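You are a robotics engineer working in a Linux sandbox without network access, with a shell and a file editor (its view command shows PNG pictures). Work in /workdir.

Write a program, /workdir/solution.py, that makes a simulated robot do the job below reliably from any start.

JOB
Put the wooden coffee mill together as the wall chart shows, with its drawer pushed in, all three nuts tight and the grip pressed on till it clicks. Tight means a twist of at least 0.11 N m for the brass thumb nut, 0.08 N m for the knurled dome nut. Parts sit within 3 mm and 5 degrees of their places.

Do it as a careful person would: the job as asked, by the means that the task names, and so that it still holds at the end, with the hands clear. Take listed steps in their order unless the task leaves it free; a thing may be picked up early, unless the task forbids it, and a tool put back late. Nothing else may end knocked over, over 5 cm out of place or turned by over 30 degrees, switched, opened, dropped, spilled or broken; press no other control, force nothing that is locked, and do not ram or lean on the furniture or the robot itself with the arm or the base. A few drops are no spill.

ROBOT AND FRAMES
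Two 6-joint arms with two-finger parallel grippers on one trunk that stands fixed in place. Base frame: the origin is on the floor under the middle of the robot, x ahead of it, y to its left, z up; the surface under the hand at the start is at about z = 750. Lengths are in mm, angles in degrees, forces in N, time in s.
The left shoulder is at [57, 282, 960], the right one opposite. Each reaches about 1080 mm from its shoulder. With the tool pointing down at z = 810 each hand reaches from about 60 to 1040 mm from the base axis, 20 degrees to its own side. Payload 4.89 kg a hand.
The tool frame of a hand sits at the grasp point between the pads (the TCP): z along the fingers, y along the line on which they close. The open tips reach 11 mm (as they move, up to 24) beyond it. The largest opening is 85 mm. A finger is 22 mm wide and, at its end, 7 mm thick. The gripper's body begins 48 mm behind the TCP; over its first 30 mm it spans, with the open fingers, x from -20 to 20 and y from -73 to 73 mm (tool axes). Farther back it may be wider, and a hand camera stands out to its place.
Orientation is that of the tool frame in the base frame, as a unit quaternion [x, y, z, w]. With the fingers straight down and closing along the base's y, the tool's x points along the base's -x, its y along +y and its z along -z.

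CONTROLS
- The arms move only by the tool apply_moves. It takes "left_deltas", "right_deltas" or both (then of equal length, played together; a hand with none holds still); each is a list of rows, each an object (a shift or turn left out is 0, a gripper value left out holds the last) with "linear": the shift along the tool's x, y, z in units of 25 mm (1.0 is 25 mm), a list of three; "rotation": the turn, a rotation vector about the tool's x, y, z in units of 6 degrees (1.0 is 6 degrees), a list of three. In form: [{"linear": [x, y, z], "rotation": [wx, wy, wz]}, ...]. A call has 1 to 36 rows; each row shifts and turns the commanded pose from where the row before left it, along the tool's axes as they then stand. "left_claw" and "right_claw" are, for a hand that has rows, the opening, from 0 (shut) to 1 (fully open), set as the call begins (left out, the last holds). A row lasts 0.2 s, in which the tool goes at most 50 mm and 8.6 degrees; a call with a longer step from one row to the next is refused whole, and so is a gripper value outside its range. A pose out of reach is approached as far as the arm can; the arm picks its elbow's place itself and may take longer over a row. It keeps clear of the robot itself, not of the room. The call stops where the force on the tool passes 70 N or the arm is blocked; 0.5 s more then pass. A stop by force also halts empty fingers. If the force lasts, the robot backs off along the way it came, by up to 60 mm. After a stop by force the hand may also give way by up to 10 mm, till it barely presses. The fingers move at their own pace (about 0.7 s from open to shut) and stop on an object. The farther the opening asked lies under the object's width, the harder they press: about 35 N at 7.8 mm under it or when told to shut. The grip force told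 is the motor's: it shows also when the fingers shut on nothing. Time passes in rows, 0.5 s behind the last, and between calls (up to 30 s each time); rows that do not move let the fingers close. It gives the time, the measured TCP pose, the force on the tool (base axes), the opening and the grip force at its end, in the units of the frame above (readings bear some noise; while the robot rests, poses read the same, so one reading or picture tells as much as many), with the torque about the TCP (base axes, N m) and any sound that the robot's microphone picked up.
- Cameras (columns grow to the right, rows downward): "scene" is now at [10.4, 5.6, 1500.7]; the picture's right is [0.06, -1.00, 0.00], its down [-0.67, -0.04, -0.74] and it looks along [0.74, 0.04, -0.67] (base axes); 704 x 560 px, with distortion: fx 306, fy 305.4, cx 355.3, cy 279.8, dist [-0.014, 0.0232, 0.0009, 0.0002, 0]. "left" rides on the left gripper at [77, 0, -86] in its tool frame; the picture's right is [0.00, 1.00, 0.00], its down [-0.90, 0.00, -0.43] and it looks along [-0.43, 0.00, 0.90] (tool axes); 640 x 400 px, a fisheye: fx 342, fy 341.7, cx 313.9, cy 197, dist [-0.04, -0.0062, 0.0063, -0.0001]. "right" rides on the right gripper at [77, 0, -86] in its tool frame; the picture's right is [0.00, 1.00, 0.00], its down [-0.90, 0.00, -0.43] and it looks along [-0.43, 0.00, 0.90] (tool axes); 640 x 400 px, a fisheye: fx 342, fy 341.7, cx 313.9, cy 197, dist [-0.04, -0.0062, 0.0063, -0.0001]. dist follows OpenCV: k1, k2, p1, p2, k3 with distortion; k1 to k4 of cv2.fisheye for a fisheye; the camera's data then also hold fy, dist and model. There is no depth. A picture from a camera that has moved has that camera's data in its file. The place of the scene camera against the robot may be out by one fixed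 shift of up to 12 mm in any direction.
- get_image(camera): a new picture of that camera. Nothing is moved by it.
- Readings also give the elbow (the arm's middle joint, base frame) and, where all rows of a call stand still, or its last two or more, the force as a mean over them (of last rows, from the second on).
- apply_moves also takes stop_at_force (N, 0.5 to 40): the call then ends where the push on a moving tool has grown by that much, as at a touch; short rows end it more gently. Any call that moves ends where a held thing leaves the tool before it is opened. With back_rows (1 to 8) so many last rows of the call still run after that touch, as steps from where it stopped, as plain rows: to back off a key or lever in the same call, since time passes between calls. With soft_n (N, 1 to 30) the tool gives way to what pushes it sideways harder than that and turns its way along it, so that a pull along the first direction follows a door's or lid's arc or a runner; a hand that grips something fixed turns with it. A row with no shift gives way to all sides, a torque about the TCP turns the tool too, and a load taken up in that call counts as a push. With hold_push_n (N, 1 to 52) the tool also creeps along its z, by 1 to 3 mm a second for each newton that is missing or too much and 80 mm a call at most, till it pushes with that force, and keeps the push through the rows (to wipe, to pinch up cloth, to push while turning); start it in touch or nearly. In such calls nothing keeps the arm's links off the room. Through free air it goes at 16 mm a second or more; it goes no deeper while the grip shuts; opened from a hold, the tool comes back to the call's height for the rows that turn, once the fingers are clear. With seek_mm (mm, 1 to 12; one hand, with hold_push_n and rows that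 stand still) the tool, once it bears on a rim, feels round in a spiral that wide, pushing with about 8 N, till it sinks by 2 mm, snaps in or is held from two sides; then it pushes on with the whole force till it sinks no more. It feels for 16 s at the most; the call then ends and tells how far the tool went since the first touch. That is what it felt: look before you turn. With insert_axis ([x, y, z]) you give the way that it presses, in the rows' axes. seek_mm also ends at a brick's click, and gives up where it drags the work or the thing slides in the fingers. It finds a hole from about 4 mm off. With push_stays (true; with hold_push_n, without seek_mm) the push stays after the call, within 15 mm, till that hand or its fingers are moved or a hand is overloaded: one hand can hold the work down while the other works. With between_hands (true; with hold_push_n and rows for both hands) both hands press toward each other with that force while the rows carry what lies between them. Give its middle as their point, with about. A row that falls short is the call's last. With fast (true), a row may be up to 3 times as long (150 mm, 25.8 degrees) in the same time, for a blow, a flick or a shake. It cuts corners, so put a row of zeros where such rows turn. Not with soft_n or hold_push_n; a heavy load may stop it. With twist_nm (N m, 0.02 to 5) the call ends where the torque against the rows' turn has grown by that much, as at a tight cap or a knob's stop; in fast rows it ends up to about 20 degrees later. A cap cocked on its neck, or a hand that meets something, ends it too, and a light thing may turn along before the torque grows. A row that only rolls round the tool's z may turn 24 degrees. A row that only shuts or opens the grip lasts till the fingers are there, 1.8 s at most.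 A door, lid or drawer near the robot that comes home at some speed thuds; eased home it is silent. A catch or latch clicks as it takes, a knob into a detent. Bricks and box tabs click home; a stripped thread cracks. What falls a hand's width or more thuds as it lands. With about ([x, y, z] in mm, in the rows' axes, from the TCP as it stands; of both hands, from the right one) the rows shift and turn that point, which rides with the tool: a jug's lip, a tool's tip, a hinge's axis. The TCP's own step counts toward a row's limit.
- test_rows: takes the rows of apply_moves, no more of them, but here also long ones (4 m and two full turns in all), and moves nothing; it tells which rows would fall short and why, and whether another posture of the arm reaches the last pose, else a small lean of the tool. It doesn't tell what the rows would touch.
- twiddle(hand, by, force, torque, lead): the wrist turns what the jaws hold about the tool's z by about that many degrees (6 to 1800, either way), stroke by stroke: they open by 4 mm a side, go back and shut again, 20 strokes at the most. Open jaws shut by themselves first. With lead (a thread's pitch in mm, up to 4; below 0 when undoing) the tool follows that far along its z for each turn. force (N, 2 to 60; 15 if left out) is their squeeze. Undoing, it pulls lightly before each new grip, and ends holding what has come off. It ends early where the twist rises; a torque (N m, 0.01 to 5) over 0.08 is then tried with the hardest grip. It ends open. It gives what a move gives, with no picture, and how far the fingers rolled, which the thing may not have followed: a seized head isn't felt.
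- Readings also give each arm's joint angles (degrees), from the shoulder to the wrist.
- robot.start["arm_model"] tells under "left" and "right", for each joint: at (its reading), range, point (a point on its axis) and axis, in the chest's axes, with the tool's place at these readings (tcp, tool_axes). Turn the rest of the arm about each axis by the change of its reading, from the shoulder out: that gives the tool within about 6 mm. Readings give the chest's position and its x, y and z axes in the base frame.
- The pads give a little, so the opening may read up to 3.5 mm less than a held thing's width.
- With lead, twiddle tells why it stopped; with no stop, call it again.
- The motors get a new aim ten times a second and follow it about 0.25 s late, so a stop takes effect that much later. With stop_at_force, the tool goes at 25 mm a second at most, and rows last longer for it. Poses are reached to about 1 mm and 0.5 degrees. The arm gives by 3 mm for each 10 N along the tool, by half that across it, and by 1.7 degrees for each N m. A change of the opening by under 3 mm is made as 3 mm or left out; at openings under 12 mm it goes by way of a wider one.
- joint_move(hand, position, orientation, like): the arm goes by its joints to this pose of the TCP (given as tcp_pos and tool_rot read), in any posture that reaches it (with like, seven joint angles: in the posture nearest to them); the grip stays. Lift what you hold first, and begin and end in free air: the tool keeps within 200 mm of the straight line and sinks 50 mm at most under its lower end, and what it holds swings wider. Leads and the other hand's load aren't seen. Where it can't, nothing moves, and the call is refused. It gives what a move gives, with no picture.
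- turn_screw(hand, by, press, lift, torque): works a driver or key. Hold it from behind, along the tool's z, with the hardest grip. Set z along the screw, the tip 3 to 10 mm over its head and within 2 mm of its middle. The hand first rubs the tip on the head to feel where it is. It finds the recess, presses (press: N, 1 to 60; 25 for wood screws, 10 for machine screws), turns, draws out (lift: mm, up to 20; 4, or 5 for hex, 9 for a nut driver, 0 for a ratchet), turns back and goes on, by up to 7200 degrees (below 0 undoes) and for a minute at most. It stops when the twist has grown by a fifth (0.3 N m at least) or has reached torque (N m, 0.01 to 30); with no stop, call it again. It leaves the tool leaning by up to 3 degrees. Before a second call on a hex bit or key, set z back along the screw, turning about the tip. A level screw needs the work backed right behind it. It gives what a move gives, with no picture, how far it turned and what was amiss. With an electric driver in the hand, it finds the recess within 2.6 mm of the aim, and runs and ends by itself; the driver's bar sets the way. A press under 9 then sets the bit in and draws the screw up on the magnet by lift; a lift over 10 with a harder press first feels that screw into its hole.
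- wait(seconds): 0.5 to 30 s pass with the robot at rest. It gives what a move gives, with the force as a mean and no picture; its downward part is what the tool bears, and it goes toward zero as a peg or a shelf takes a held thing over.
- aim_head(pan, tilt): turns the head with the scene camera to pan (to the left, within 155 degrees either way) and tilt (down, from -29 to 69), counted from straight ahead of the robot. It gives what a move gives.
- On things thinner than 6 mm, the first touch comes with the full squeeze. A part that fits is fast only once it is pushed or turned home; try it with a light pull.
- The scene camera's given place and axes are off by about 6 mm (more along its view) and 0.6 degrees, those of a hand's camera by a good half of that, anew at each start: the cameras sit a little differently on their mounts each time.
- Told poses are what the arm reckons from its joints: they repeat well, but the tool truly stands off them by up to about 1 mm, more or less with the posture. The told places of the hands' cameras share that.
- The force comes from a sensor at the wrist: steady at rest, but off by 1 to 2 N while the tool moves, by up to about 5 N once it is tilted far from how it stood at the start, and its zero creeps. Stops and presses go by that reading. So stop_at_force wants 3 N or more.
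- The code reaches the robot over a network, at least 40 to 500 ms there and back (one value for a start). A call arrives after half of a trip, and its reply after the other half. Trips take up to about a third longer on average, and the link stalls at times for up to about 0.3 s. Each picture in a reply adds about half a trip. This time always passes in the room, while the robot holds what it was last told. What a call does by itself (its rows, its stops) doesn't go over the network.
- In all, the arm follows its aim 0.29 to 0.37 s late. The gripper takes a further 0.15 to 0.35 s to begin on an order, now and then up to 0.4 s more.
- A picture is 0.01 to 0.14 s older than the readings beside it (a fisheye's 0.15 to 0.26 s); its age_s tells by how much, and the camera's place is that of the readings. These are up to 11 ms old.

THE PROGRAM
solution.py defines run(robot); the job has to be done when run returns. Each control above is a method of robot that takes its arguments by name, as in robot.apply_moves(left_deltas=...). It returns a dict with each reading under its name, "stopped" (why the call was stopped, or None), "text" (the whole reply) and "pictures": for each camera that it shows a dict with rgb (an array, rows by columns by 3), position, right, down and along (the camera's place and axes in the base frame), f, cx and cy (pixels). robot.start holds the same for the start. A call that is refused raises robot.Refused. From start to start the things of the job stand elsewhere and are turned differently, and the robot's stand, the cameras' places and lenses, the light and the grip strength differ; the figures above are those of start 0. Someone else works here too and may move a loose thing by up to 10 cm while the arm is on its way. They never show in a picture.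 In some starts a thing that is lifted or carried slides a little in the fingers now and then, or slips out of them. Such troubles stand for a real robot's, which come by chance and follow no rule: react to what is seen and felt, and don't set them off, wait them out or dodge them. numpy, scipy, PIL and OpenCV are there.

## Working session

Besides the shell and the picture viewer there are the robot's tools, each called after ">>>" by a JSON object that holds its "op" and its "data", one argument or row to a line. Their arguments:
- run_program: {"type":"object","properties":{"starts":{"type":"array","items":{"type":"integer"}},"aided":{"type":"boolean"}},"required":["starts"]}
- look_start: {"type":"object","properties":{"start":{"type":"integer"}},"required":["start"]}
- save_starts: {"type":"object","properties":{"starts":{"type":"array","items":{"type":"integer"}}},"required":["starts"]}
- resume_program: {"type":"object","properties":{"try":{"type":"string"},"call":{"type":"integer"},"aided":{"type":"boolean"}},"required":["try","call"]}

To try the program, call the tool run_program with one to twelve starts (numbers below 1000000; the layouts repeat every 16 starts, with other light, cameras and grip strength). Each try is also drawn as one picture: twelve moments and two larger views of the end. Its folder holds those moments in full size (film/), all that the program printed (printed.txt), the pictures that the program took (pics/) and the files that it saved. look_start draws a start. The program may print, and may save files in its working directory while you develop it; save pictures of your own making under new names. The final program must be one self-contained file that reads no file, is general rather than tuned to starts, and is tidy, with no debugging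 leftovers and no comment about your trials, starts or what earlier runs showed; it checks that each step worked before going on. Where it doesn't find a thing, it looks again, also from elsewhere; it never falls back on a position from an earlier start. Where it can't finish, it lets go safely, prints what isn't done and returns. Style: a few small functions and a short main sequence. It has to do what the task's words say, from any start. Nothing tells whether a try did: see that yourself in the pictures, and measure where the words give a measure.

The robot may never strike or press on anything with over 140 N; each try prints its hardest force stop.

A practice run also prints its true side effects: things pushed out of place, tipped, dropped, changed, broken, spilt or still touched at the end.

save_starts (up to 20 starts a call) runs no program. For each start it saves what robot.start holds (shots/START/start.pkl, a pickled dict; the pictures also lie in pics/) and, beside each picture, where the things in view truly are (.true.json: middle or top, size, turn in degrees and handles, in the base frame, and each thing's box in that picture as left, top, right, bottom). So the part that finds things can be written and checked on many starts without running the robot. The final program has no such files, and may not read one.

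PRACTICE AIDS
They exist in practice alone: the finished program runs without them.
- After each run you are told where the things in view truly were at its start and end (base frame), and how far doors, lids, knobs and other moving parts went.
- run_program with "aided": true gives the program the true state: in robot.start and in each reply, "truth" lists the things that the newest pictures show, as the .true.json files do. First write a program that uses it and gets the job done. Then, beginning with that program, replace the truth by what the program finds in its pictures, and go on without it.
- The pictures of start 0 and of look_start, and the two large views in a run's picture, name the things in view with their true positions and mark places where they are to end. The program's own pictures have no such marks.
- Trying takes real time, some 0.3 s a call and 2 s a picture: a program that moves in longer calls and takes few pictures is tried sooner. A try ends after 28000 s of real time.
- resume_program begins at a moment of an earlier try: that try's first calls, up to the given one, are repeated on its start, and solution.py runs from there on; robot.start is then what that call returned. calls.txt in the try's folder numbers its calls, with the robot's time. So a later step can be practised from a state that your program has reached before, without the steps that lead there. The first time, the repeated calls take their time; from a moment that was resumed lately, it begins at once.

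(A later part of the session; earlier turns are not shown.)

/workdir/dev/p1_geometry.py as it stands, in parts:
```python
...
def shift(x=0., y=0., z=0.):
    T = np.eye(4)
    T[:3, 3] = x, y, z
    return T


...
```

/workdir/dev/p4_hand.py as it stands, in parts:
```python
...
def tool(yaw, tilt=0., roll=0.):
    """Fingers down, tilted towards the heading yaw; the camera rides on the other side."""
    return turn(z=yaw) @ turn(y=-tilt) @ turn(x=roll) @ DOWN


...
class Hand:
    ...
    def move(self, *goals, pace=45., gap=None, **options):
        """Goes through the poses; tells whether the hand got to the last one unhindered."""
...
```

View /workdir/pics/m.png

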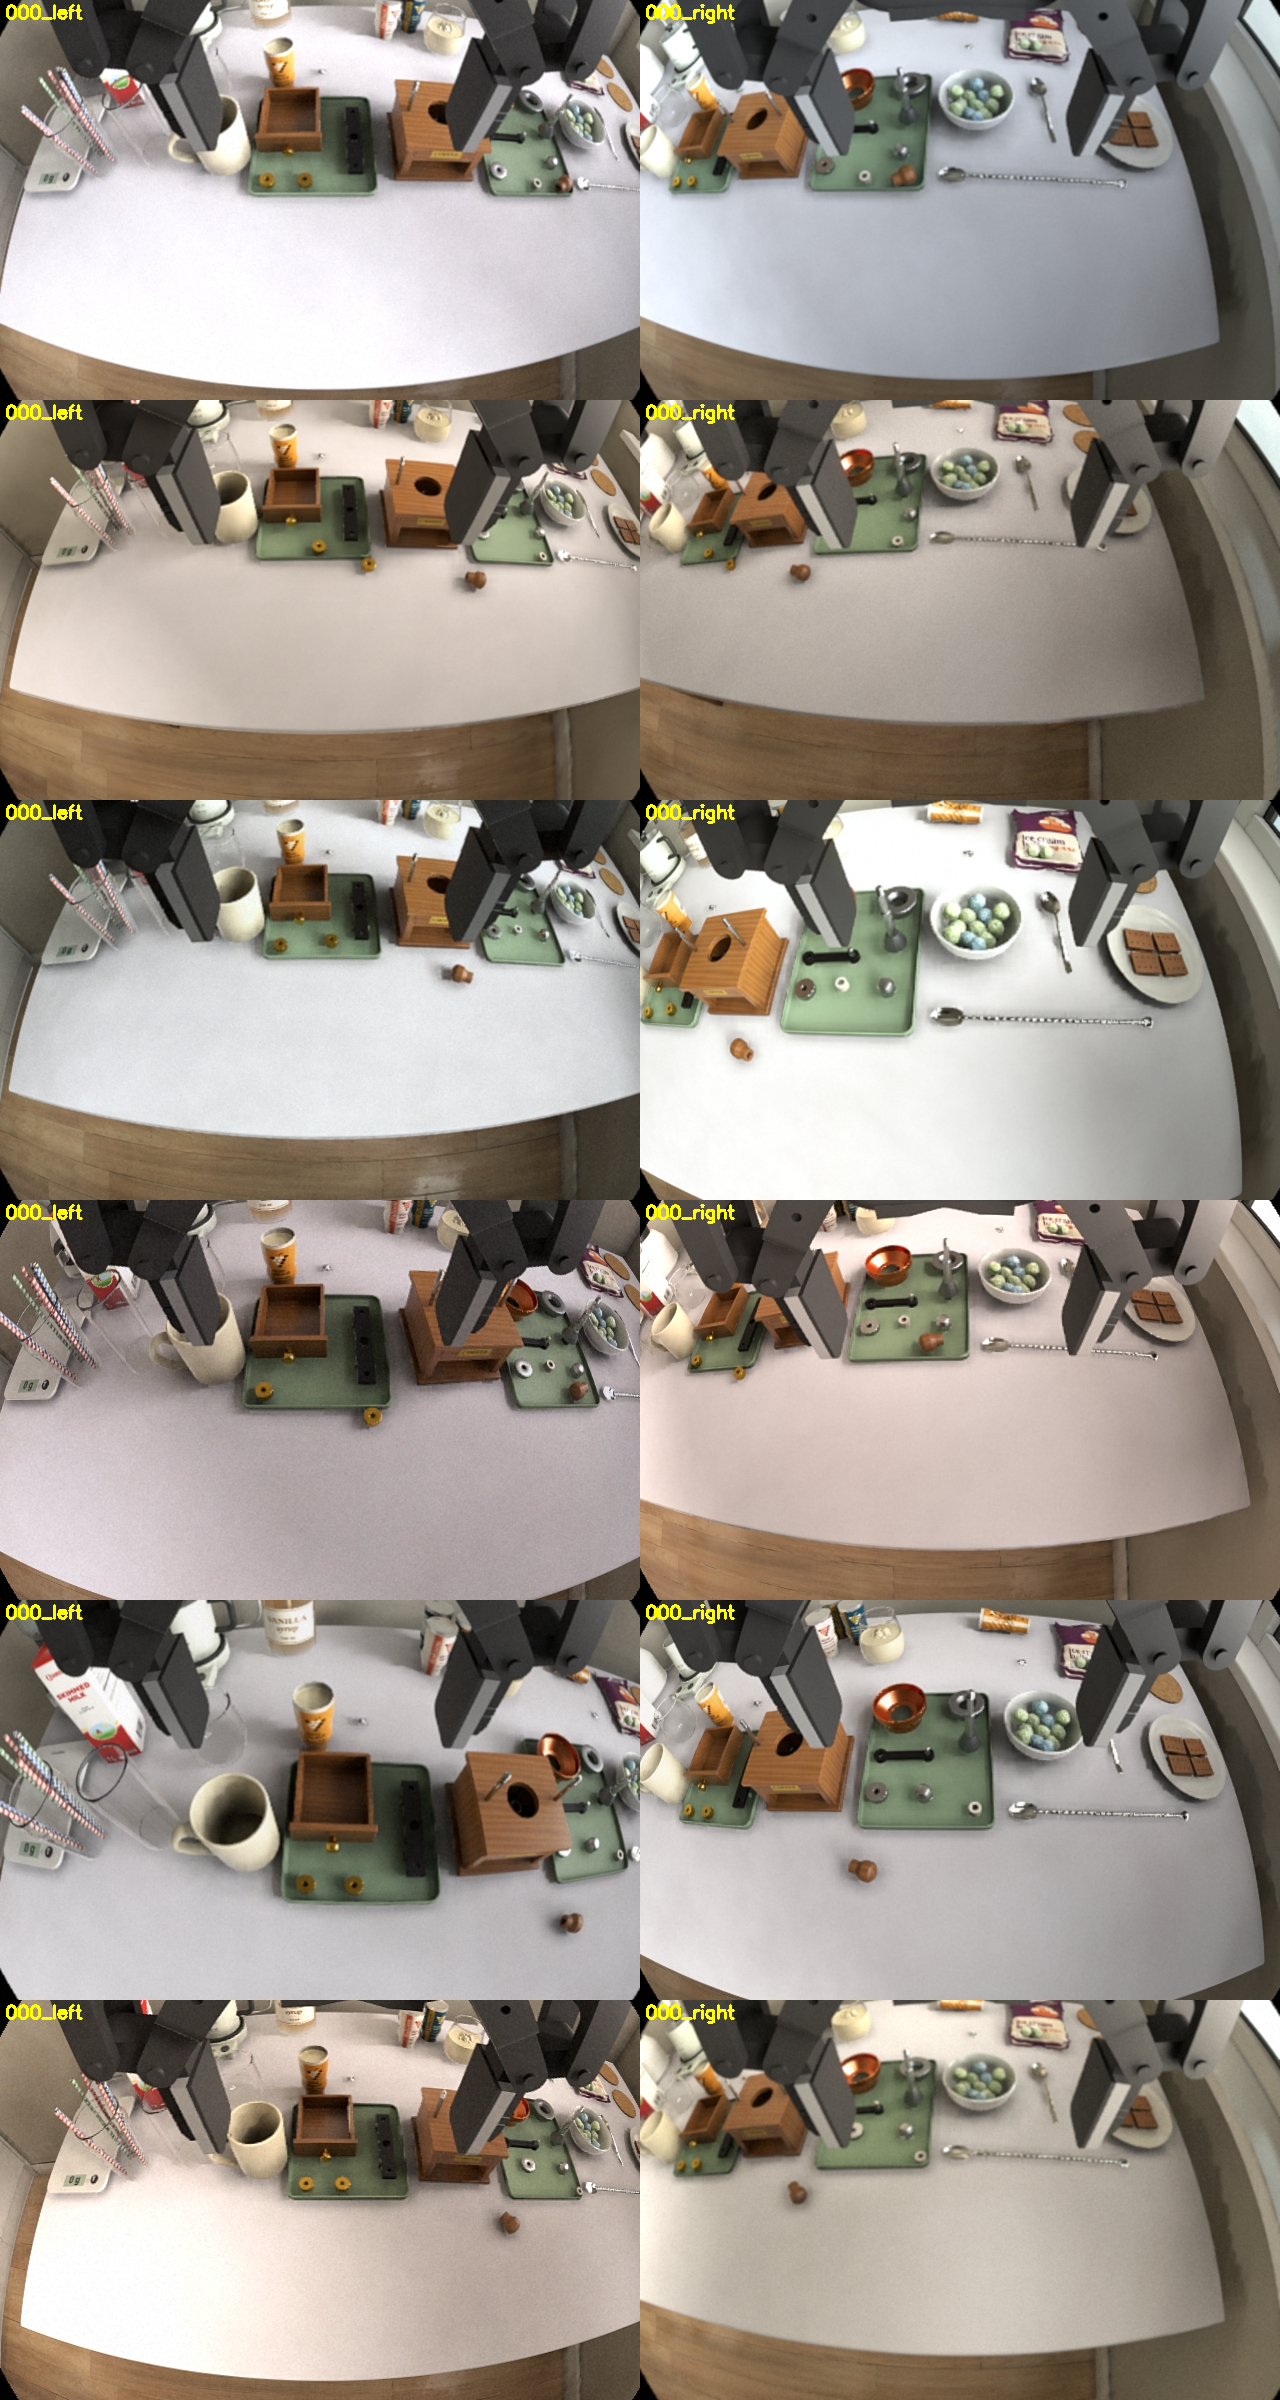

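```bash
cd /workdir/dev; cat > e14.py <<'EOF'

def run(robot):
    import time
    t0 = time.time()
    body = [t for t in robot.start['truth'] if t['name'] == 'coffee mill body'][0]['centre']
    L, R = Hand(robot, 'left'), Hand(robot, 'right')
    out = []
    def keep(h, pic): out.append(dict(side=h.side, picture=pic, pose=h.pose, mount=h.mount, white=h.white, gap=h.gap))
    for h in (L, R): keep(h, robot.start['pictures'][h.side])
    for h in (L, R):
        o = h.outward
        for dx, dy, z in ((-170, 110, 930), (-50, 177, 920)):
            h.move(shift(body[0] + dx, body[1] + o * dy, z) @ tool(0))
            keep(h, robot.get_image(camera=h.side)['pictures'][h.side])
    pickle.dump(out, open('survey.pkl', 'wb'))
    print('wall', t0, time.time(), 'sim', h.reply['t'])
EOF
cat p1_geometry.py p2_vision.py p3_parts.py p4_hand.py x_tools.py e14.py > ../solution.py
```

```text
(no output)
```

>>> {"op": "run_program", "data": {
  "starts": [16,17,18,19,20,21,22,23,24,25,26,27],
  "aided": true
}}

```text
start 16: the program ran to its end; ended at 7 s after 8 calls; force stops 0; side effects: none; picture: runs/017_start16/film.png
truly, at the start (base frame, mm): coffee mill body middle [790.0, 120.0, 820.0], turned -90.0 degrees; grounds drawer middle [819.0, 331.0, 773.0], turned -90.0 degrees; black bridge middle [794.0, 237.0, 765.0], turned 0.0 degrees; mill spindle middle [827.0, -115.0, 813.0], turned -90.0 degrees; grinding ring middle [899.0, -111.0, 764.0], turned -90.0 degrees; copper hopper middle [887.0, -13.0, 773.0], turned -90.0 degrees; white spacer middle [723.0, -59.0, 760.0], turned -153.0 degrees; setting wheel middle [746.0, 11.0, 758.0], turned 59.0 degrees; mill crank middle [814.0, -23.0, 765.0], turned -90.0 degrees; brass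 thumb nut middle [724.0, 359.0, 761.0], turned -90.0 degrees; brass thumb nut middle [724.0, 307.0, 761.0], turned -90.0 degrees; knurled dome nut middle [765.0, -109.0, 764.0], turned -90.0 degrees; wooden crank grip middle [720.0, -118.0, 767.0], turned -62.0 degrees; mug middle [770.0, 445.0, 797.0], turned 110.0 degrees; bar spoon middle [725.0, -310.0, 754.0], turned 88.0 degrees; blue ice cream ball middle [813.0, -220.0, 779.0], turned -10.0 degrees
truly, at the end (base frame, mm): coffee mill body middle [790.0, 120.0, 820.0], turned -90.0 degrees; grounds drawer middle [819.0, 331.0, 773.0], turned -90.0 degrees; black bridge middle [794.0, 237.0, 765.0], turned 0.0 degrees; mill spindle middle [827.0, -115.0, 813.0], turned -90.0 degrees; grinding ring middle [899.0, -111.0, 764.0], turned -90.0 degrees; copper hopper middle [887.0, -13.0, 773.0], turned -90.0 degrees; white spacer middle [723.0, -59.0, 760.0], turned -153.0 degrees; setting wheel middle [746.0, 11.0, 758.0], turned 59.0 degrees; mill crank middle [814.0, -23.0, 765.0], turned -90.0 degrees; brass thumb nut middle [724.0, 359.0, 761.0], turned -90.0 degrees; brass thumb nut middle [724.0, 307.0, 761.0], turned -90.0 degrees; knurled dome nut middle [765.0, -109.0, 764.0], turned -90.0 degrees; wooden crank grip middle [720.0, -118.0, 767.0], turned -62.0 degrees; left mill tray middle [794.0, 297.0, 756.0], turned -90.0 degrees; right mill tray middle [819.0, -57.0, 759.0], turned -90.0 degrees; mug middle [770.0, 445.0, 797.0], turned 110.0 degrees
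wall 1798747424.0505295 1798747434.5910583 sim 7.3

start 17: the program ran to its end; ended at 11 s after 8 calls; force stops 0; side effects: none; picture: runs/017_start17/film.png
truly, at the start (base frame, mm): coffee mill body middle [840.0, -30.0, 820.0], turned -90.0 degrees; grounds drawer middle [869.0, 181.0, 773.0], turned -90.0 degrees; black bridge middle [844.0, 87.0, 765.0], turned 0.0 degrees; mill spindle middle [877.0, -265.0, 813.0], turned -90.0 degrees; grinding ring middle [949.0, -261.0, 764.0], turned -90.0 degrees; copper hopper middle [937.0, -163.0, 773.0], turned -90.0 degrees; white spacer middle [768.0, -266.0, 760.0], turned -77.0 degrees; setting wheel middle [815.0, -145.0, 758.0], turned -90.0 degrees; mill crank middle [864.0, -173.0, 765.0], turned -90.0 degrees; brass thumb nut middle [771.0, 137.0, 761.0], turned -21.0 degrees; brass thumb nut middle [742.0, 62.0, 757.0], turned -92.0 degrees; knurled dome nut middle [823.0, -280.0, 764.0], turned -77.0 degrees; wooden crank grip middle [717.0, -108.0, 763.0], turned -104.0 degrees; bar spoon middle [775.0, -460.0, 754.0], turned 88.0 degrees; blue ice cream ball middle [863.0, -370.0, 779.0], turned -10.0 degrees; green ice cream ball middle [881.0, -339.0, 779.0], turned -50.0 degrees
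truly, at the end (base frame, mm): coffee mill body middle [840.0, -30.0, 820.0], turned -90.0 degrees; grounds drawer middle [869.0, 181.0, 773.0], turned -90.0 degrees; black bridge middle [844.0, 87.0, 765.0], turned 0.0 degrees; mill spindle middle [877.0, -265.0, 813.0], turned -90.0 degrees; grinding ring middle [949.0, -261.0, 764.0], turned -90.0 degrees; copper hopper middle [937.0, -163.0, 773.0], turned -90.0 degrees; white spacer middle [768.0, -266.0, 760.0], turned -77.0 degrees; setting wheel middle [815.0, -145.0, 758.0], turned -90.0 degrees; mill crank middle [864.0, -173.0, 765.0], turned -90.0 degrees; brass thumb nut middle [771.0, 137.0, 761.0], turned -21.0 degrees; brass thumb nut middle [742.0, 62.0, 757.0], turned -92.0 degrees; knurled dome nut middle [823.0, -280.0, 764.0], turned -77.0 degrees; wooden crank grip middle [717.0, -108.0, 763.0], turned -104.0 degrees; left mill tray middle [844.0, 147.0, 756.0], turned -90.0 degrees; right mill tray middle [869.0, -207.0, 759.0], turned -90.0 degrees; mug middle [820.0, 295.0, 797.0], turned 110.0 degrees
wall 1798747424.2158394 1798747437.820652 sim 10.8

start 18: the program ran to its end; ended at 8 s after 8 calls; force stops 0; side effects: none; picture: runs/017_start18/film.png
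truly, at the start (base frame, mm): coffee mill body middle [790.0, 70.0, 820.0], turned -90.0 degrees; grounds drawer middle [819.0, 281.0, 773.0], turned -90.0 degrees; black bridge middle [794.0, 187.0, 765.0], turned 0.0 degrees; mill spindle middle [827.0, -165.0, 813.0], turned -90.0 degrees; grinding ring middle [899.0, -161.0, 764.0], turned -90.0 degrees; copper hopper middle [887.0, -63.0, 773.0], turned -90.0 degrees; white spacer middle [766.0, -170.0, 760.0], turned -60.0 degrees; setting wheel middle [764.0, -83.0, 758.0], turned -96.0 degrees; mill crank middle [814.0, -73.0, 765.0], turned -90.0 degrees; brass thumb nut middle [724.0, 309.0, 761.0], turned -90.0 degrees; brass thumb nut middle [724.0, 257.0, 761.0], turned -90.0 degrees; knurled dome nut middle [718.0, -52.0, 764.0], turned -149.0 degrees; wooden crank grip middle [725.0, -173.0, 767.0], turned 77.0 degrees; bar spoon middle [725.0, -360.0, 754.0], turned 88.0 degrees; blue ice cream ball middle [813.0, -270.0, 779.0], turned -10.0 degrees; green ice cream ball middle [831.0, -239.0, 779.0], turned -50.0 degrees
truly, at the end (base frame, mm): coffee mill body middle [790.0, 70.0, 820.0], turned -90.0 degrees; grounds drawer middle [819.0, 281.0, 773.0], turned -90.0 degrees; black bridge middle [794.0, 187.0, 765.0], turned 0.0 degrees; mill spindle middle [827.0, -165.0, 813.0], turned -90.0 degrees; grinding ring middle [899.0, -161.0, 764.0], turned -90.0 degrees; copper hopper middle [887.0, -63.0, 773.0], turned -90.0 degrees; white spacer middle [766.0, -170.0, 760.0], turned -60.0 degrees; setting wheel middle [764.0, -83.0, 758.0], turned -96.0 degrees; mill crank middle [814.0, -73.0, 765.0], turned -90.0 degrees; brass thumb nut middle [724.0, 309.0, 761.0], turned -90.0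 degrees; brass thumb nut middle [724.0, 257.0, 761.0], turned -90.0 degrees; knurled dome nut middle [718.0, -52.0, 764.0], turned -149.0 degrees; wooden crank grip middle [725.0, -173.0, 767.0], turned 77.0 degrees; left mill tray middle [794.0, 247.0, 756.0], turned -90.0 degrees; right mill tray middle [819.0, -107.0, 759.0], turned -90.0 degrees; mug middle [770.0, 395.0, 797.0], turned 110.0 degrees
wall 1798747424.1700747 1798747435.2724328 sim 8.2

start 19: the program ran to its end; ended at 9 s after 8 calls; force stops 0; side effects: none; picture: runs/017_start19/film.png
truly, at the start (base frame, mm): coffee mill body middle [790.0, 70.0, 820.0], turned -90.0 degrees; grounds drawer middle [819.0, 281.0, 773.0], turned -90.0 degrees; black bridge middle [794.0, 187.0, 765.0], turned 0.0 degrees; mill spindle middle [827.0, -165.0, 813.0], turned -90.0 degrees; grinding ring middle [899.0, -161.0, 764.0], turned -90.0 degrees; copper hopper middle [887.0, -63.0, 773.0], turned -90.0 degrees; white spacer middle [771.0, -99.0, 760.0], turned -90.0 degrees; setting wheel middle [765.0, -45.0, 758.0], turned -90.0 degrees; mill crank middle [814.0, -73.0, 765.0], turned -90.0 degrees; brass thumb nut middle [724.0, 309.0, 761.0], turned -90.0 degrees; brass thumb nut middle [731.0, 233.0, 761.0], turned 140.0 degrees; knurled dome nut middle [765.0, -159.0, 764.0], turned -90.0 degrees; wooden crank grip middle [674.0, 38.0, 763.0], turned 68.0 degrees; blue ice cream ball middle [813.0, -270.0, 779.0], turned -10.0 degrees; bar spoon middle [725.0, -360.0, 754.0], turned 88.0 degrees; green ice cream ball middle [831.0, -239.0, 779.0], turned -50.0 degrees
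truly, at the end (base frame, mm): coffee mill body middle [790.0, 70.0, 820.0], turned -90.0 degrees; grounds drawer middle [819.0, 281.0, 773.0], turned -90.0 degrees; black bridge middle [794.0, 187.0, 765.0], turned 0.0 degrees; mill spindle middle [827.0, -165.0, 813.0], turned -90.0 degrees; grinding ring middle [899.0, -161.0, 764.0], turned -90.0 degrees; copper hopper middle [887.0, -63.0, 773.0], turned -90.0 degrees; white spacer middle [771.0, -99.0, 760.0], turned -90.0 degrees; setting wheel middle [765.0, -45.0, 758.0], turned -90.0 degrees; mill crank middle [814.0, -73.0, 765.0], turned -90.0 degrees; brass thumb nut middle [724.0, 309.0, 761.0], turned -90.0 degrees; brass thumb nut middle [731.0, 233.0, 761.0], turned 140.0 degrees; knurled dome nut middle [765.0, -159.0, 764.0], turned -90.0 degrees; wooden crank grip middle [674.0, 38.0, 763.0], turned 68.0 degrees; left mill tray middle [794.0, 247.0, 756.0], turned -90.0 degrees; right mill tray middle [819.0, -107.0, 759.0], turned -90.0 degrees; mug middle [770.0, 395.0, 797.0], turned 110.0 degrees
wall 1798747459.8642323 1798747469.9330397 sim 8.4

start 20: the program ran to its end; ended at 9 s after 8 calls; force stops 0; side effects: none; picture: runs/017_start20/film.png
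truly, at the start (base frame, mm): coffee mill body middle [790.0, -30.0, 820.0], turned -90.0 degrees; grounds drawer middle [819.0, 181.0, 773.0], turned -90.0 degrees; black bridge middle [794.0, 87.0, 765.0], turned 0.0 degrees; mill spindle middle [827.0, -265.0, 813.0], turned -90.0 degrees; grinding ring middle [899.0, -261.0, 764.0], turned -90.0 degrees; copper hopper middle [887.0, -163.0, 773.0], turned -90.0 degrees; white spacer middle [767.0, -229.0, 760.0], turned -138.0 degrees; setting wheel middle [765.0, -145.0, 758.0], turned -90.0 degrees; mill crank middle [814.0, -173.0, 765.0], turned -90.0 degrees; brass thumb nut middle [724.0, 209.0, 761.0], turned -90.0 degrees; brass thumb nut middle [724.0, 157.0, 761.0], turned -90.0 degrees; knurled dome nut middle [770.0, -268.0, 764.0], turned -147.0 degrees; wooden crank grip middle [726.0, -227.0, 770.0], turned -90.0 degrees; mug middle [770.0, 295.0, 797.0], turned 110.0 degrees; left mill tray middle [794.0, 147.0, 756.0], turned -90.0 degrees; tall glass middle [790.0, 400.0, 825.0], turned -90.0 degrees
truly, at the end (base frame, mm): coffee mill body middle [790.0, -30.0, 820.0], turned -90.0 degrees; grounds drawer middle [819.0, 181.0, 773.0], turned -90.0 degrees; black bridge middle [794.0, 87.0, 765.0], turned 0.0 degrees; mill spindle middle [827.0, -265.0, 813.0], turned -90.0 degrees; grinding ring middle [899.0, -261.0, 764.0], turned -90.0 degrees; copper hopper middle [887.0, -163.0, 773.0], turned -90.0 degrees; white spacer middle [767.0, -229.0, 760.0], turned -138.0 degrees; setting wheel middle [765.0, -145.0, 758.0], turned -90.0 degrees; mill crank middle [814.0, -173.0, 765.0], turned -90.0 degrees; brass thumb nut middle [724.0, 209.0, 761.0], turned -90.0 degrees; brass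 thumb nut middle [724.0, 157.0, 761.0], turned -90.0 degrees; knurled dome nut middle [770.0, -268.0, 764.0], turned -147.0 degrees; wooden crank grip middle [726.0, -227.0, 770.0], turned -90.0 degrees; left mill tray middle [794.0, 147.0, 756.0], turned -90.0 degrees; right mill tray middle [819.0, -207.0, 759.0], turned -90.0 degrees; mug middle [770.0, 295.0, 797.0], turned 110.0 degrees
wall 1798747424.0462987 1798747435.5502021 sim 8.5

start 21: the program ran to its end; ended at 13 s after 8 calls; force stops 0; side effects: none; picture: runs/017_start21/film.png
truly, at the start (base frame, mm): coffee mill body middle [790.0, -30.0, 820.0], turned -90.0 degrees; grounds drawer middle [819.0, 181.0, 773.0], turned -90.0 degrees; black bridge middle [794.0, 87.0, 765.0], turned 0.0 degrees; mill spindle middle [827.0, -265.0, 813.0], turned -90.0 degrees; grinding ring middle [899.0, -261.0, 764.0], turned -90.0 degrees; copper hopper middle [887.0, -163.0, 773.0], turned -90.0 degrees; white spacer middle [785.0, -264.0, 760.0], turned 47.0 degrees; setting wheel middle [765.0, -145.0, 758.0], turned -90.0 degrees; mill crank middle [814.0, -173.0, 765.0], turned -90.0 degrees; brass thumb nut middle [724.0, 209.0, 761.0], turned -90.0 degrees; brass thumb nut middle [726.0, 147.0, 761.0], turned 83.0 degrees; knurled dome nut middle [721.0, -171.0, 764.0], turned 131.0 degrees; wooden crank grip middle [658.0, -233.0, 763.0], turned -179.0 degrees; bar spoon middle [725.0, -460.0, 754.0], turned 88.0 degrees; blue ice cream ball middle [813.0, -370.0, 779.0], turned -10.0 degrees; green ice cream ball middle [831.0, -339.0, 779.0], turned -50.0 degrees
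truly, at the end (base frame, mm): coffee mill body middle [790.0, -30.0, 820.0], turned -90.0 degrees; grounds drawer middle [819.0, 181.0, 773.0], turned -90.0 degrees; black bridge middle [794.0, 87.0, 765.0], turned 0.0 degrees; mill spindle middle [827.0, -265.0, 813.0], turned -90.0 degrees; grinding ring middle [899.0, -261.0, 764.0], turned -90.0 degrees; copper hopper middle [887.0, -163.0, 773.0], turned -90.0 degrees; white spacer middle [785.0, -264.0, 760.0], turned 47.0 degrees; setting wheel middle [765.0, -145.0, 758.0], turned -90.0 degrees; mill crank middle [814.0, -173.0, 765.0], turned -90.0 degrees; brass thumb nut middle [724.0, 209.0, 761.0], turned -90.0 degrees; brass thumb nut middle [726.0, 147.0, 761.0], turned 83.0 degrees; knurled dome nut middle [721.0, -171.0, 764.0], turned 131.0 degrees; wooden crank grip middle [658.0, -233.0, 763.0], turned -179.0 degrees; left mill tray middle [794.0, 147.0, 756.0], turned -90.0 degrees; right mill tray middle [819.0, -207.0, 759.0], turned -90.0 degrees; mug middle [770.0, 295.0, 797.0], turned 110.0 degrees
wall 1798747460.002638 1798747472.36052 sim 11.9

start 22: the program ran to its end; ended at 9 s after 8 calls; force stops 0; side effects: none; picture: runs/017_start22/film.png
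truly, at the start (base frame, mm): coffee mill body middle [790.0, -80.0, 820.0], turned -90.0 degrees; grounds drawer middle [819.0, 131.0, 773.0], turned -90.0 degrees; black bridge middle [794.0, 37.0, 765.0], turned 0.0 degrees; mill spindle middle [829.0, -306.0, 813.0], turned -91.0 degrees; grinding ring middle [901.0, -303.0, 764.0], turned -91.0 degrees; copper hopper middle [890.0, -205.0, 773.0], turned -91.0 degrees; white spacer middle [694.0, -190.0, 756.0], turned 92.0 degrees; setting wheel middle [771.0, -253.0, 758.0], turned -157.0 degrees; mill crank middle [817.0, -214.0, 765.0], turned -91.0 degrees; brass thumb nut middle [724.0, 159.0, 761.0], turned -90.0 degrees; brass thumb nut middle [724.0, 107.0, 761.0], turned -90.0 degrees; knurled dome nut middle [767.0, -300.0, 764.0], turned -91.0 degrees; wooden crank grip middle [727.0, -264.0, 767.0], turned 116.0 degrees; blue ice cream ball middle [813.0, -420.0, 779.0], turned -10.0 degrees; bar spoon middle [725.0, -510.0, 754.0], turned 88.0 degrees; green ice cream ball middle [831.0, -389.0, 779.0], turned -50.0 degrees
truly, at the end (base frame, mm): coffee mill body middle [790.0, -80.0, 820.0], turned -90.0 degrees; grounds drawer middle [819.0, 131.0, 773.0], turned -90.0 degrees; black bridge middle [794.0, 37.0, 765.0], turned 0.0 degrees; mill spindle middle [829.0, -306.0, 813.0], turned -91.0 degrees; grinding ring middle [901.0, -303.0, 764.0], turned -91.0 degrees; copper hopper middle [890.0, -205.0, 773.0], turned -91.0 degrees; white spacer middle [694.0, -190.0, 756.0], turned 92.0 degrees; setting wheel middle [771.0, -253.0, 758.0], turned -157.0 degrees; mill crank middle [817.0, -214.0, 765.0], turned -91.0 degrees; brass thumb nut middle [724.0, 159.0, 761.0], turned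 -90.0 degrees; brass thumb nut middle [724.0, 107.0, 761.0], turned -90.0 degrees; knurled dome nut middle [767.0, -300.0, 764.0], turned -91.0 degrees; wooden crank grip middle [727.0, -264.0, 767.0], turned 116.0 degrees; left mill tray middle [794.0, 97.0, 756.0], turned -90.0 degrees; right mill tray middle [822.0, -248.0, 759.0], turned -91.0 degrees; mug middle [770.0, 245.0, 797.0], turned 110.0 degrees
wall 1798747442.9188054 1798747454.4913974 sim 8.6

start 23: the program ran to its end; ended at 10 s after 8 calls; force stops 0; side effects: none; picture: runs/017_start23/film.png
truly, at the start (base frame, mm): coffee mill body middle [787.0, -30.0, 820.0], turned -91.0 degrees; grounds drawer middle [819.0, 181.0, 773.0], turned -90.0 degrees; black bridge middle [794.0, 87.0, 765.0], turned 0.0 degrees; mill spindle middle [839.0, -264.0, 813.0], turned -90.0 degrees; grinding ring middle [911.0, -261.0, 764.0], turned -90.0 degrees; copper hopper middle [899.0, -163.0, 773.0], turned -90.0 degrees; white spacer middle [792.0, -271.0, 760.0], turned 75.0 degrees; setting wheel middle [735.0, -158.0, 758.0], turned 9.0 degrees; mill crank middle [826.0, -172.0, 765.0], turned -90.0 degrees; brass thumb nut middle [724.0, 209.0, 761.0], turned -90.0 degrees; brass thumb nut middle [722.0, 125.0, 761.0], turned -86.0 degrees; knurled dome nut middle [755.0, -272.0, 764.0], turned -6.0 degrees; wooden crank grip middle [738.0, -208.0, 767.0], turned -61.0 degrees; bar spoon middle [725.0, -460.0, 754.0], turned 88.0 degrees; left mill tray middle [794.0, 147.0, 756.0], turned -90.0 degrees; mug middle [770.0, 295.0, 797.0], turned 110.0 degrees
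truly, at the end (base frame, mm): coffee mill body middle [787.0, -30.0, 820.0], turned -91.0 degrees; grounds drawer middle [819.0, 181.0, 773.0], turned -90.0 degrees; black bridge middle [794.0, 87.0, 765.0], turned 0.0 degrees; mill spindle middle [839.0, -264.0, 813.0], turned -90.0 degrees; grinding ring middle [911.0, -261.0, 764.0], turned -90.0 degrees; copper hopper middle [899.0, -163.0, 773.0], turned -90.0 degrees; white spacer middle [792.0, -271.0, 760.0], turned 75.0 degrees; setting wheel middle [735.0, -158.0, 758.0], turned 9.0 degrees; mill crank middle [826.0, -172.0, 765.0], turned -90.0 degrees; brass thumb nut middle [724.0, 209.0, 761.0], turned -90.0 degrees; brass thumb nut middle [722.0, 125.0, 761.0], turned -86.0 degrees; knurled dome nut middle [755.0, -272.0, 764.0], turned -6.0 degrees; wooden crank grip middle [738.0, -208.0, 767.0], turned -61.0 degrees; left mill tray middle [794.0, 147.0, 756.0], turned -90.0 degrees; mug middle [770.0, 295.0, 797.0], turned 110.0 degrees; right mill tray middle [831.0, -206.0, 759.0], turned -90.0 degrees
wall 1798747461.2379725 1798747472.4475114 sim 9.9

start 24: the program ran to its end; ended at 11 s after 8 calls; force stops 0; side effects: none; picture: runs/017_start24/film.png
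truly, at the start (base frame, mm): coffee mill body middle [854.0, 16.0, 820.0], turned -85.0 degrees; grounds drawer middle [869.0, 231.0, 773.0], turned -90.0 degrees; black bridge middle [844.0, 137.0, 765.0], turned 0.0 degrees; mill spindle middle [877.0, -215.0, 813.0], turned -90.0 degrees; grinding ring middle [949.0, -211.0, 764.0], turned -90.0 degrees; copper hopper middle [937.0, -113.0, 773.0], turned -90.0 degrees; white spacer middle [821.0, -149.0, 760.0], turned -90.0 degrees; setting wheel middle [815.0, -95.0, 758.0], turned -90.0 degrees; mill crank middle [864.0, -123.0, 765.0], turned -90.0 degrees; brass thumb nut middle [774.0, 259.0, 761.0], turned -90.0 degrees; brass thumb nut middle [742.0, 132.0, 757.0], turned 61.0 degrees; knurled dome nut middle [815.0, -209.0, 764.0], turned -90.0 degrees; wooden crank grip middle [777.0, -192.0, 767.0], turned 108.0 degrees; mug middle [820.0, 345.0, 797.0], turned 110.0 degrees; left mill tray middle [844.0, 197.0, 756.0], turned -90.0 degrees; tall glass middle [840.0, 450.0, 825.0], turned -90.0 degrees
truly, at the end (base frame, mm): coffee mill body middle [854.0, 16.0, 820.0], turned -85.0 degrees; grounds drawer middle [869.0, 231.0, 773.0], turned -90.0 degrees; black bridge middle [844.0, 137.0, 765.0], turned 0.0 degrees; mill spindle middle [877.0, -215.0, 813.0], turned -90.0 degrees; grinding ring middle [949.0, -211.0, 764.0], turned -90.0 degrees; copper hopper middle [937.0, -113.0, 773.0], turned -90.0 degrees; white spacer middle [821.0, -149.0, 760.0], turned -90.0 degrees; setting wheel middle [815.0, -95.0, 758.0], turned -90.0 degrees; mill crank middle [864.0, -123.0, 765.0], turned -90.0 degrees; brass thumb nut middle [774.0, 259.0, 761.0], turned -90.0 degrees; brass thumb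 nut middle [742.0, 132.0, 757.0], turned 61.0 degrees; knurled dome nut middle [815.0, -209.0, 764.0], turned -90.0 degrees; wooden crank grip middle [777.0, -192.0, 767.0], turned 108.0 degrees; left mill tray middle [844.0, 197.0, 756.0], turned -90.0 degrees; right mill tray middle [869.0, -157.0, 759.0], turned -90.0 degrees; mug middle [820.0, 345.0, 797.0], turned 110.0 degrees
wall 1798747442.0316725 1798747454.7555914 sim 10.2

start 25: the program ran to its end; ended at 9 s after 8 calls; force stops 0; side effects: none; picture: runs/017_start25/film.png
truly, at the start (base frame, mm): coffee mill body middle [740.0, 120.0, 820.0], turned -90.0 degrees; grounds drawer middle [759.0, 328.0, 773.0], turned -91.0 degrees; black bridge middle [733.0, 235.0, 765.0], turned -1.0 degrees; mill spindle middle [777.0, -115.0, 813.0], turned -90.0 degrees; grinding ring middle [849.0, -111.0, 764.0], turned -90.0 degrees; copper hopper middle [837.0, -13.0, 773.0], turned -90.0 degrees; white spacer middle [721.0, -49.0, 760.0], turned -90.0 degrees; setting wheel middle [715.0, 5.0, 758.0], turned -90.0 degrees; mill crank middle [764.0, -22.0, 765.0], turned -90.0 degrees; brass thumb nut middle [665.0, 358.0, 761.0], turned -91.0 degrees; brass thumb nut middle [664.0, 306.0, 761.0], turned -91.0 degrees; knurled dome nut middle [715.0, -109.0, 764.0], turned -90.0 degrees; wooden crank grip middle [587.0, 32.0, 763.0], turned 164.0 degrees; mug middle [720.0, 445.0, 797.0], turned 110.0 degrees; tall glass middle [740.0, 550.0, 825.0], turned -90.0 degrees; paper straw middle [722.0, 631.0, 858.0], turned -84.0 degrees
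truly, at the end (base frame, mm): coffee mill body middle [740.0, 120.0, 820.0], turned -90.0 degrees; grounds drawer middle [759.0, 328.0, 773.0], turned -91.0 degrees; black bridge middle [733.0, 235.0, 765.0], turned -1.0 degrees; mill spindle middle [777.0, -115.0, 813.0], turned -90.0 degrees; grinding ring middle [849.0, -111.0, 764.0], turned -90.0 degrees; copper hopper middle [837.0, -13.0, 773.0], turned -90.0 degrees; white spacer middle [721.0, -49.0, 760.0], turned -90.0 degrees; setting wheel middle [715.0, 5.0, 758.0], turned -90.0 degrees; mill crank middle [764.0, -22.0, 765.0], turned -90.0 degrees; brass thumb nut middle [665.0, 358.0, 761.0], turned -91.0 degrees; brass thumb nut middle [664.0, 306.0, 761.0], turned -91.0 degrees; knurled dome nut middle [715.0, -109.0, 764.0], turned -90.0 degrees; wooden crank grip middle [587.0, 32.0, 763.0], turned 164.0 degrees; left mill tray middle [734.0, 295.0, 756.0], turned -91.0 degrees; right mill tray middle [769.0, -57.0, 759.0], turned -90.0 degrees; mug middle [720.0, 445.0, 797.0], turned 110.0 degrees
wall 1798747461.2360456 1798747472.268518 sim 8.8

start 26: the program ran to its end; ended at 9 s after 8 calls; force stops 0; side effects: none; picture: runs/017_start26/film.png
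truly, at the start (base frame, mm): coffee mill body middle [740.0, 120.0, 820.0], turned -90.0 degrees; grounds drawer middle [769.0, 331.0, 773.0], turned -90.0 degrees; black bridge middle [744.0, 237.0, 765.0], turned 0.0 degrees; mill spindle middle [777.0, -115.0, 813.0], turned -90.0 degrees; grinding ring middle [849.0, -111.0, 764.0], turned -90.0 degrees; copper hopper middle [837.0, -13.0, 773.0], turned -90.0 degrees; white spacer middle [703.0, -24.0, 760.0], turned 154.0 degrees; setting wheel middle [713.0, 14.0, 758.0], turned 11.0 degrees; mill crank middle [764.0, -22.0, 765.0], turned -90.0 degrees; brass thumb nut middle [674.0, 359.0, 761.0], turned -90.0 degrees; brass thumb nut middle [671.0, 283.0, 761.0], turned -48.0 degrees; knurled dome nut middle [728.0, -97.0, 764.0], turned -2.0 degrees; wooden crank grip middle [626.0, -96.0, 763.0], turned 82.0 degrees; bar spoon middle [675.0, -310.0, 754.0], turned 88.0 degrees; blue ice cream ball middle [763.0, -220.0, 779.0], turned -10.0 degrees; green ice cream ball middle [781.0, -188.0, 779.0], turned -50.0 degrees
truly, at the end (base frame, mm): coffee mill body middle [740.0, 120.0, 820.0], turned -90.0 degrees; grounds drawer middle [769.0, 331.0, 773.0], turned -90.0 degrees; black bridge middle [744.0, 237.0, 765.0], turned 0.0 degrees; mill spindle middle [777.0, -115.0, 813.0], turned -90.0 degrees; grinding ring middle [849.0, -111.0, 764.0], turned -90.0 degrees; copper hopper middle [837.0, -13.0, 773.0], turned -90.0 degrees; white spacer middle [703.0, -24.0, 760.0], turned 154.0 degrees; setting wheel middle [713.0, 14.0, 758.0], turned 11.0 degrees; mill crank middle [764.0, -22.0, 765.0], turned -90.0 degrees; brass thumb nut middle [674.0, 359.0, 761.0], turned -90.0 degrees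; brass thumb nut middle [671.0, 283.0, 761.0], turned -48.0 degrees; knurled dome nut middle [728.0, -97.0, 764.0], turned -2.0 degrees; wooden crank grip middle [626.0, -96.0, 763.0], turned 82.0 degrees; left mill tray middle [744.0, 297.0, 756.0], turned -90.0 degrees; right mill tray middle [769.0, -57.0, 759.0], turned -90.0 degrees; mug middle [720.0, 445.0, 797.0], turned 110.0 degrees
wall 1798747442.5748396 1798747453.1102057 sim 8.5

start 27: the program ran to its end; ended at 9 s after 8 calls; force stops 0; side effects: none; picture: runs/017_start27/film.png
truly, at the start (base frame, mm): coffee mill body middle [690.0, 20.0, 820.0], turned -90.0 degrees; grounds drawer middle [716.0, 227.0, 773.0], turned -92.0 degrees; black bridge middle [689.0, 134.0, 765.0], turned -2.0 degrees; mill spindle middle [727.0, -215.0, 813.0], turned -90.0 degrees; grinding ring middle [799.0, -211.0, 764.0], turned -90.0 degrees; copper hopper middle [787.0, -113.0, 773.0], turned -90.0 degrees; white spacer middle [630.0, -221.0, 760.0], turned -60.0 degrees; setting wheel middle [655.0, -91.0, 758.0], turned 100.0 degrees; mill crank middle [714.0, -123.0, 765.0], turned -90.0 degrees; brass thumb nut middle [623.0, 258.0, 761.0], turned -92.0 degrees; brass thumb nut middle [621.0, 206.0, 761.0], turned -92.0 degrees; knurled dome nut middle [652.0, -155.0, 764.0], turned -135.0 degrees; wooden crank grip middle [547.0, -85.0, 763.0], turned -107.0 degrees; mug middle [670.0, 345.0, 797.0], turned 110.0 degrees; left mill tray middle [691.0, 194.0, 756.0], turned -92.0 degrees; tall glass middle [690.0, 450.0, 825.0], turned -90.0 degrees
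truly, at the end (base frame, mm): coffee mill body middle [690.0, 20.0, 820.0], turned -90.0 degrees; grounds drawer middle [716.0, 227.0, 773.0], turned -92.0 degrees; black bridge middle [689.0, 134.0, 765.0], turned -2.0 degrees; mill spindle middle [727.0, -215.0, 813.0], turned -90.0 degrees; grinding ring middle [799.0, -211.0, 764.0], turned -90.0 degrees; copper hopper middle [787.0, -113.0, 773.0], turned -90.0 degrees; white spacer middle [630.0, -221.0, 760.0], turned -60.0 degrees; setting wheel middle [655.0, -91.0, 758.0], turned 100.0 degrees; mill crank middle [714.0, -123.0, 765.0], turned -90.0 degrees; brass thumb nut middle [623.0, 258.0, 761.0], turned -92.0 degrees; brass thumb nut middle [621.0, 206.0, 761.0], turned -92.0 degrees; knurled dome nut middle [652.0, -155.0, 764.0], turned -135.0 degrees; wooden crank grip middle [547.0, -85.0, 763.0], turned -107.0 degrees; left mill tray middle [691.0, 194.0, 756.0], turned -92.0 degrees; right mill tray middle [719.0, -157.0, 759.0], turned -90.0 degrees; mug middle [670.0, 345.0, 797.0], turned 110.0 degrees
wall 1798747443.0982316 1798747454.4426467 sim 8.6
```

```bash
cd /workdir; grep wall runs/*/printed.txt
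```

```text
runs/017_start16/printed.txt:wall 1798747424.0505295 1798747434.5910583 sim 7.3
runs/017_start17/printed.txt:wall 1798747424.2158394 1798747437.820652 sim 10.8
runs/017_start18/printed.txt:wall 1798747424.1700747 1798747435.2724328 sim 8.2
runs/017_start19/printed.txt:wall 1798747459.8642323 1798747469.9330397 sim 8.4
runs/017_start20/printed.txt:wall 1798747424.0462987 1798747435.5502021 sim 8.5
runs/017_start21/printed.txt:wall 1798747460.002638 1798747472.36052 sim 11.9
runs/017_start22/printed.txt:wall 1798747442.9188054 1798747454.4913974 sim 8.6
runs/017_start23/printed.txt:wall 1798747461.2379725 1798747472.4475114 sim 9.9
runs/017_start24/printed.txt:wall 1798747442.0316725 1798747454.7555914 sim 10.2
runs/017_start25/printed.txt:wall 1798747461.2360456 1798747472.268518 sim 8.8
runs/017_start26/printed.txt:wall 1798747442.5748396 1798747453.1102057 sim 8.5
runs/017_start27/printed.txt:wall 1798747443.0982316 1798747454.4426467 sim 8.6
```

>>> {"op": "run_program", "data": {
  "starts": [28,29,30,31],
  "aided": true
}}

```text
start 28: the program ran to its end; ended at 8 s after 8 calls; force stops 0; side effects: none; picture: runs/018_start28/film.png
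truly, at the start (base frame, mm): coffee mill body middle [845.0, 75.0, 820.0], turned -92.0 degrees; grounds drawer middle [869.0, 281.0, 773.0], turned -90.0 degrees; black bridge middle [844.0, 187.0, 765.0], turned 0.0 degrees; mill spindle middle [877.0, -165.0, 813.0], turned -90.0 degrees; grinding ring middle [949.0, -161.0, 764.0], turned -90.0 degrees; copper hopper middle [937.0, -63.0, 773.0], turned -90.0 degrees; white spacer middle [767.0, -185.0, 760.0], turned 63.0 degrees; setting wheel middle [820.0, -74.0, 758.0], turned 81.0 degrees; mill crank middle [864.0, -73.0, 765.0], turned -90.0 degrees; brass thumb nut middle [774.0, 309.0, 761.0], turned -90.0 degrees; brass thumb nut middle [774.0, 257.0, 761.0], turned -90.0 degrees; knurled dome nut middle [815.0, -159.0, 764.0], turned -90.0 degrees; wooden crank grip middle [710.0, -2.0, 763.0], turned -140.0 degrees; mug middle [820.0, 395.0, 797.0], turned 110.0 degrees
truly, at the end (base frame, mm): coffee mill body middle [845.0, 75.0, 820.0], turned -92.0 degrees; grounds drawer middle [869.0, 281.0, 773.0], turned -90.0 degrees; black bridge middle [844.0, 187.0, 765.0], turned 0.0 degrees; mill spindle middle [877.0, -165.0, 813.0], turned -90.0 degrees; grinding ring middle [949.0, -161.0, 764.0], turned -90.0 degrees; copper hopper middle [937.0, -63.0, 773.0], turned -90.0 degrees; white spacer middle [767.0, -185.0, 760.0], turned 63.0 degrees; setting wheel middle [820.0, -74.0, 758.0], turned 81.0 degrees; mill crank middle [864.0, -73.0, 765.0], turned -90.0 degrees; brass thumb nut middle [774.0, 309.0, 761.0], turned -90.0 degrees; brass thumb nut middle [774.0, 257.0, 761.0], turned -90.0 degrees; knurled dome nut middle [815.0, -159.0, 764.0], turned -90.0 degrees; wooden crank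 grip middle [710.0, -2.0, 763.0], turned -140.0 degrees; left mill tray middle [844.0, 247.0, 756.0], turned -90.0 degrees; right mill tray middle [869.0, -107.0, 759.0], turned -90.0 degrees; mug middle [820.0, 395.0, 797.0], turned 110.0 degrees
wall 1798747510.6042206 1798747521.0725894 sim 8.3

start 29: the program ran to its end; ended at 11 s after 8 calls; force stops 0; side effects: none; picture: runs/018_start29/film.png
truly, at the start (base frame, mm): coffee mill body middle [790.0, 70.0, 820.0], turned -90.0 degrees; grounds drawer middle [819.0, 281.0, 773.0], turned -90.0 degrees; black bridge middle [794.0, 187.0, 765.0], turned 0.0 degrees; mill spindle middle [827.0, -165.0, 813.0], turned -90.0 degrees; grinding ring middle [899.0, -161.0, 764.0], turned -90.0 degrees; copper hopper middle [887.0, -63.0, 773.0], turned -90.0 degrees; white spacer middle [715.0, -39.0, 760.0], turned -113.0 degrees; setting wheel middle [765.0, -45.0, 758.0], turned -90.0 degrees; mill crank middle [814.0, -73.0, 765.0], turned -90.0 degrees; brass thumb nut middle [724.0, 309.0, 761.0], turned -90.0 degrees; brass thumb nut middle [724.0, 257.0, 761.0], turned -90.0 degrees; knurled dome nut middle [765.0, -159.0, 764.0], turned -90.0 degrees; wooden crank grip middle [732.0, -112.0, 767.0], turned -29.0 degrees; bar spoon middle [725.0, -360.0, 754.0], turned 88.0 degrees
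truly, at the end (base frame, mm): coffee mill body middle [790.0, 70.0, 820.0], turned -90.0 degrees; grounds drawer middle [819.0, 281.0, 773.0], turned -90.0 degrees; black bridge middle [794.0, 187.0, 765.0], turned 0.0 degrees; mill spindle middle [827.0, -165.0, 813.0], turned -90.0 degrees; grinding ring middle [899.0, -161.0, 764.0], turned -90.0 degrees; copper hopper middle [887.0, -63.0, 773.0], turned -90.0 degrees; white spacer middle [715.0, -39.0, 760.0], turned -113.0 degrees; setting wheel middle [765.0, -45.0, 758.0], turned -90.0 degrees; mill crank middle [814.0, -73.0, 765.0], turned -90.0 degrees; brass thumb nut middle [724.0, 309.0, 761.0], turned -90.0 degrees; brass thumb nut middle [724.0, 257.0, 761.0], turned -90.0 degrees; knurled dome nut middle [765.0, -159.0, 764.0], turned -90.0 degrees; wooden crank grip middle [732.0, -112.0, 767.0], turned -29.0 degrees; left mill tray middle [794.0, 247.0, 756.0], turned -90.0 degrees; right mill tray middle [819.0, -107.0, 759.0], turned -90.0 degrees; mug middle [770.0, 395.0, 797.0], turned 110.0 degrees
wall 1798747510.6362607 1798747522.4112904 sim 9.9

start 30: the program ran to its end; ended at 10 s after 8 calls; force stops 0; side effects: none; picture: runs/018_start30/film.png
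truly, at the start (base frame, mm): coffee mill body middle [790.0, -37.0, 820.0], turned -91.0 degrees; grounds drawer middle [819.0, 181.0, 773.0], turned -90.0 degrees; black bridge middle [794.0, 87.0, 765.0], turned 0.0 degrees; mill spindle middle [827.0, -265.0, 813.0], turned -90.0 degrees; grinding ring middle [899.0, -261.0, 764.0], turned -90.0 degrees; copper hopper middle [887.0, -163.0, 773.0], turned -90.0 degrees; white spacer middle [722.0, -168.0, 760.0], turned -101.0 degrees; setting wheel middle [765.0, -145.0, 758.0], turned -90.0 degrees; mill crank middle [814.0, -173.0, 765.0], turned -90.0 degrees; brass thumb nut middle [724.0, 209.0, 761.0], turned -90.0 degrees; brass thumb nut middle [724.0, 157.0, 761.0], turned -90.0 degrees; knurled dome nut middle [744.0, -275.0, 764.0], turned -120.0 degrees; wooden crank grip middle [735.0, -213.0, 767.0], turned -17.0 degrees; bar spoon middle [725.0, -460.0, 754.0], turned 88.0 degrees; mug middle [770.0, 295.0, 797.0], turned 110.0 degrees; blue ice cream ball middle [813.0, -370.0, 779.0], turned -10.0 degrees
truly, at the end (base frame, mm): coffee mill body middle [790.0, -37.0, 820.0], turned -91.0 degrees; grounds drawer middle [819.0, 181.0, 773.0], turned -90.0 degrees; black bridge middle [794.0, 87.0, 765.0], turned 0.0 degrees; mill spindle middle [827.0, -265.0, 813.0], turned -90.0 degrees; grinding ring middle [899.0, -261.0, 764.0], turned -90.0 degrees; copper hopper middle [887.0, -163.0, 773.0], turned -90.0 degrees; white spacer middle [722.0, -168.0, 760.0], turned -101.0 degrees; setting wheel middle [765.0, -145.0, 758.0], turned -90.0 degrees; mill crank middle [814.0, -173.0, 765.0], turned -90.0 degrees; brass thumb nut middle [724.0, 209.0, 761.0], turned -90.0 degrees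; brass thumb nut middle [724.0, 157.0, 761.0], turned -90.0 degrees; knurled dome nut middle [744.0, -275.0, 764.0], turned -120.0 degrees; wooden crank grip middle [735.0, -213.0, 767.0], turned -17.0 degrees; left mill tray middle [794.0, 147.0, 756.0], turned -90.0 degrees; right mill tray middle [819.0, -207.0, 759.0], turned -90.0 degrees; mug middle [770.0, 295.0, 797.0], turned 110.0 degrees
wall 1798747510.8581407 1798747522.324097 sim 9.5

start 31: the program ran to its end; ended at 12 s after 8 calls; force stops 0; side effects: none; picture: runs/018_start31/film.png
truly, at the start (base frame, mm): coffee mill body middle [842.0, -72.0, 820.0], turned -91.0 degrees; grounds drawer middle [869.0, 131.0, 773.0], turned -90.0 degrees; black bridge middle [844.0, 37.0, 765.0], turned 0.0 degrees; mill spindle middle [877.0, -315.0, 813.0], turned -90.0 degrees; grinding ring middle [949.0, -311.0, 764.0], turned -90.0 degrees; copper hopper middle [937.0, -213.0, 773.0], turned -90.0 degrees; white spacer middle [774.0, -222.0, 760.0], turned -42.0 degrees; setting wheel middle [815.0, -195.0, 758.0], turned -90.0 degrees; mill crank middle [864.0, -222.0, 765.0], turned -90.0 degrees; brass thumb nut middle [774.0, 159.0, 761.0], turned -90.0 degrees; brass thumb nut middle [774.0, 107.0, 761.0], turned -90.0 degrees; knurled dome nut middle [825.0, -288.0, 764.0], turned 79.0 degrees; wooden crank grip middle [779.0, -328.0, 767.0], turned 41.0 degrees; bar spoon middle [775.0, -510.0, 754.0], turned 88.0 degrees; blue ice cream ball middle [863.0, -420.0, 779.0], turned -10.0 degrees; green ice cream ball middle [881.0, -388.0, 779.0], turned -50.0 degrees
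truly, at the end (base frame, mm): coffee mill body middle [842.0, -72.0, 820.0], turned -91.0 degrees; grounds drawer middle [869.0, 131.0, 773.0], turned -90.0 degrees; black bridge middle [844.0, 37.0, 765.0], turned 0.0 degrees; mill spindle middle [877.0, -315.0, 813.0], turned -90.0 degrees; grinding ring middle [949.0, -311.0, 764.0], turned -90.0 degrees; copper hopper middle [937.0, -213.0, 773.0], turned -90.0 degrees; white spacer middle [774.0, -222.0, 760.0], turned -42.0 degrees; setting wheel middle [815.0, -195.0, 758.0], turned -90.0 degrees; mill crank middle [864.0, -222.0, 765.0], turned -90.0 degrees; brass thumb nut middle [774.0, 159.0, 761.0], turned -90.0 degrees; brass thumb nut middle [774.0, 107.0, 761.0], turned -90.0 degrees; knurled dome nut middle [825.0, -288.0, 764.0], turned 79.0 degrees; wooden crank grip middle [779.0, -328.0, 767.0], turned 41.0 degrees; left mill tray middle [844.0, 97.0, 756.0], turned -90.0 degrees; right mill tray middle [869.0, -257.0, 759.0], turned -90.0 degrees; mug middle [820.0, 245.0, 797.0], turned 110.0 degrees
wall 1798747508.4909859 1798747520.62334 sim 11.0
```

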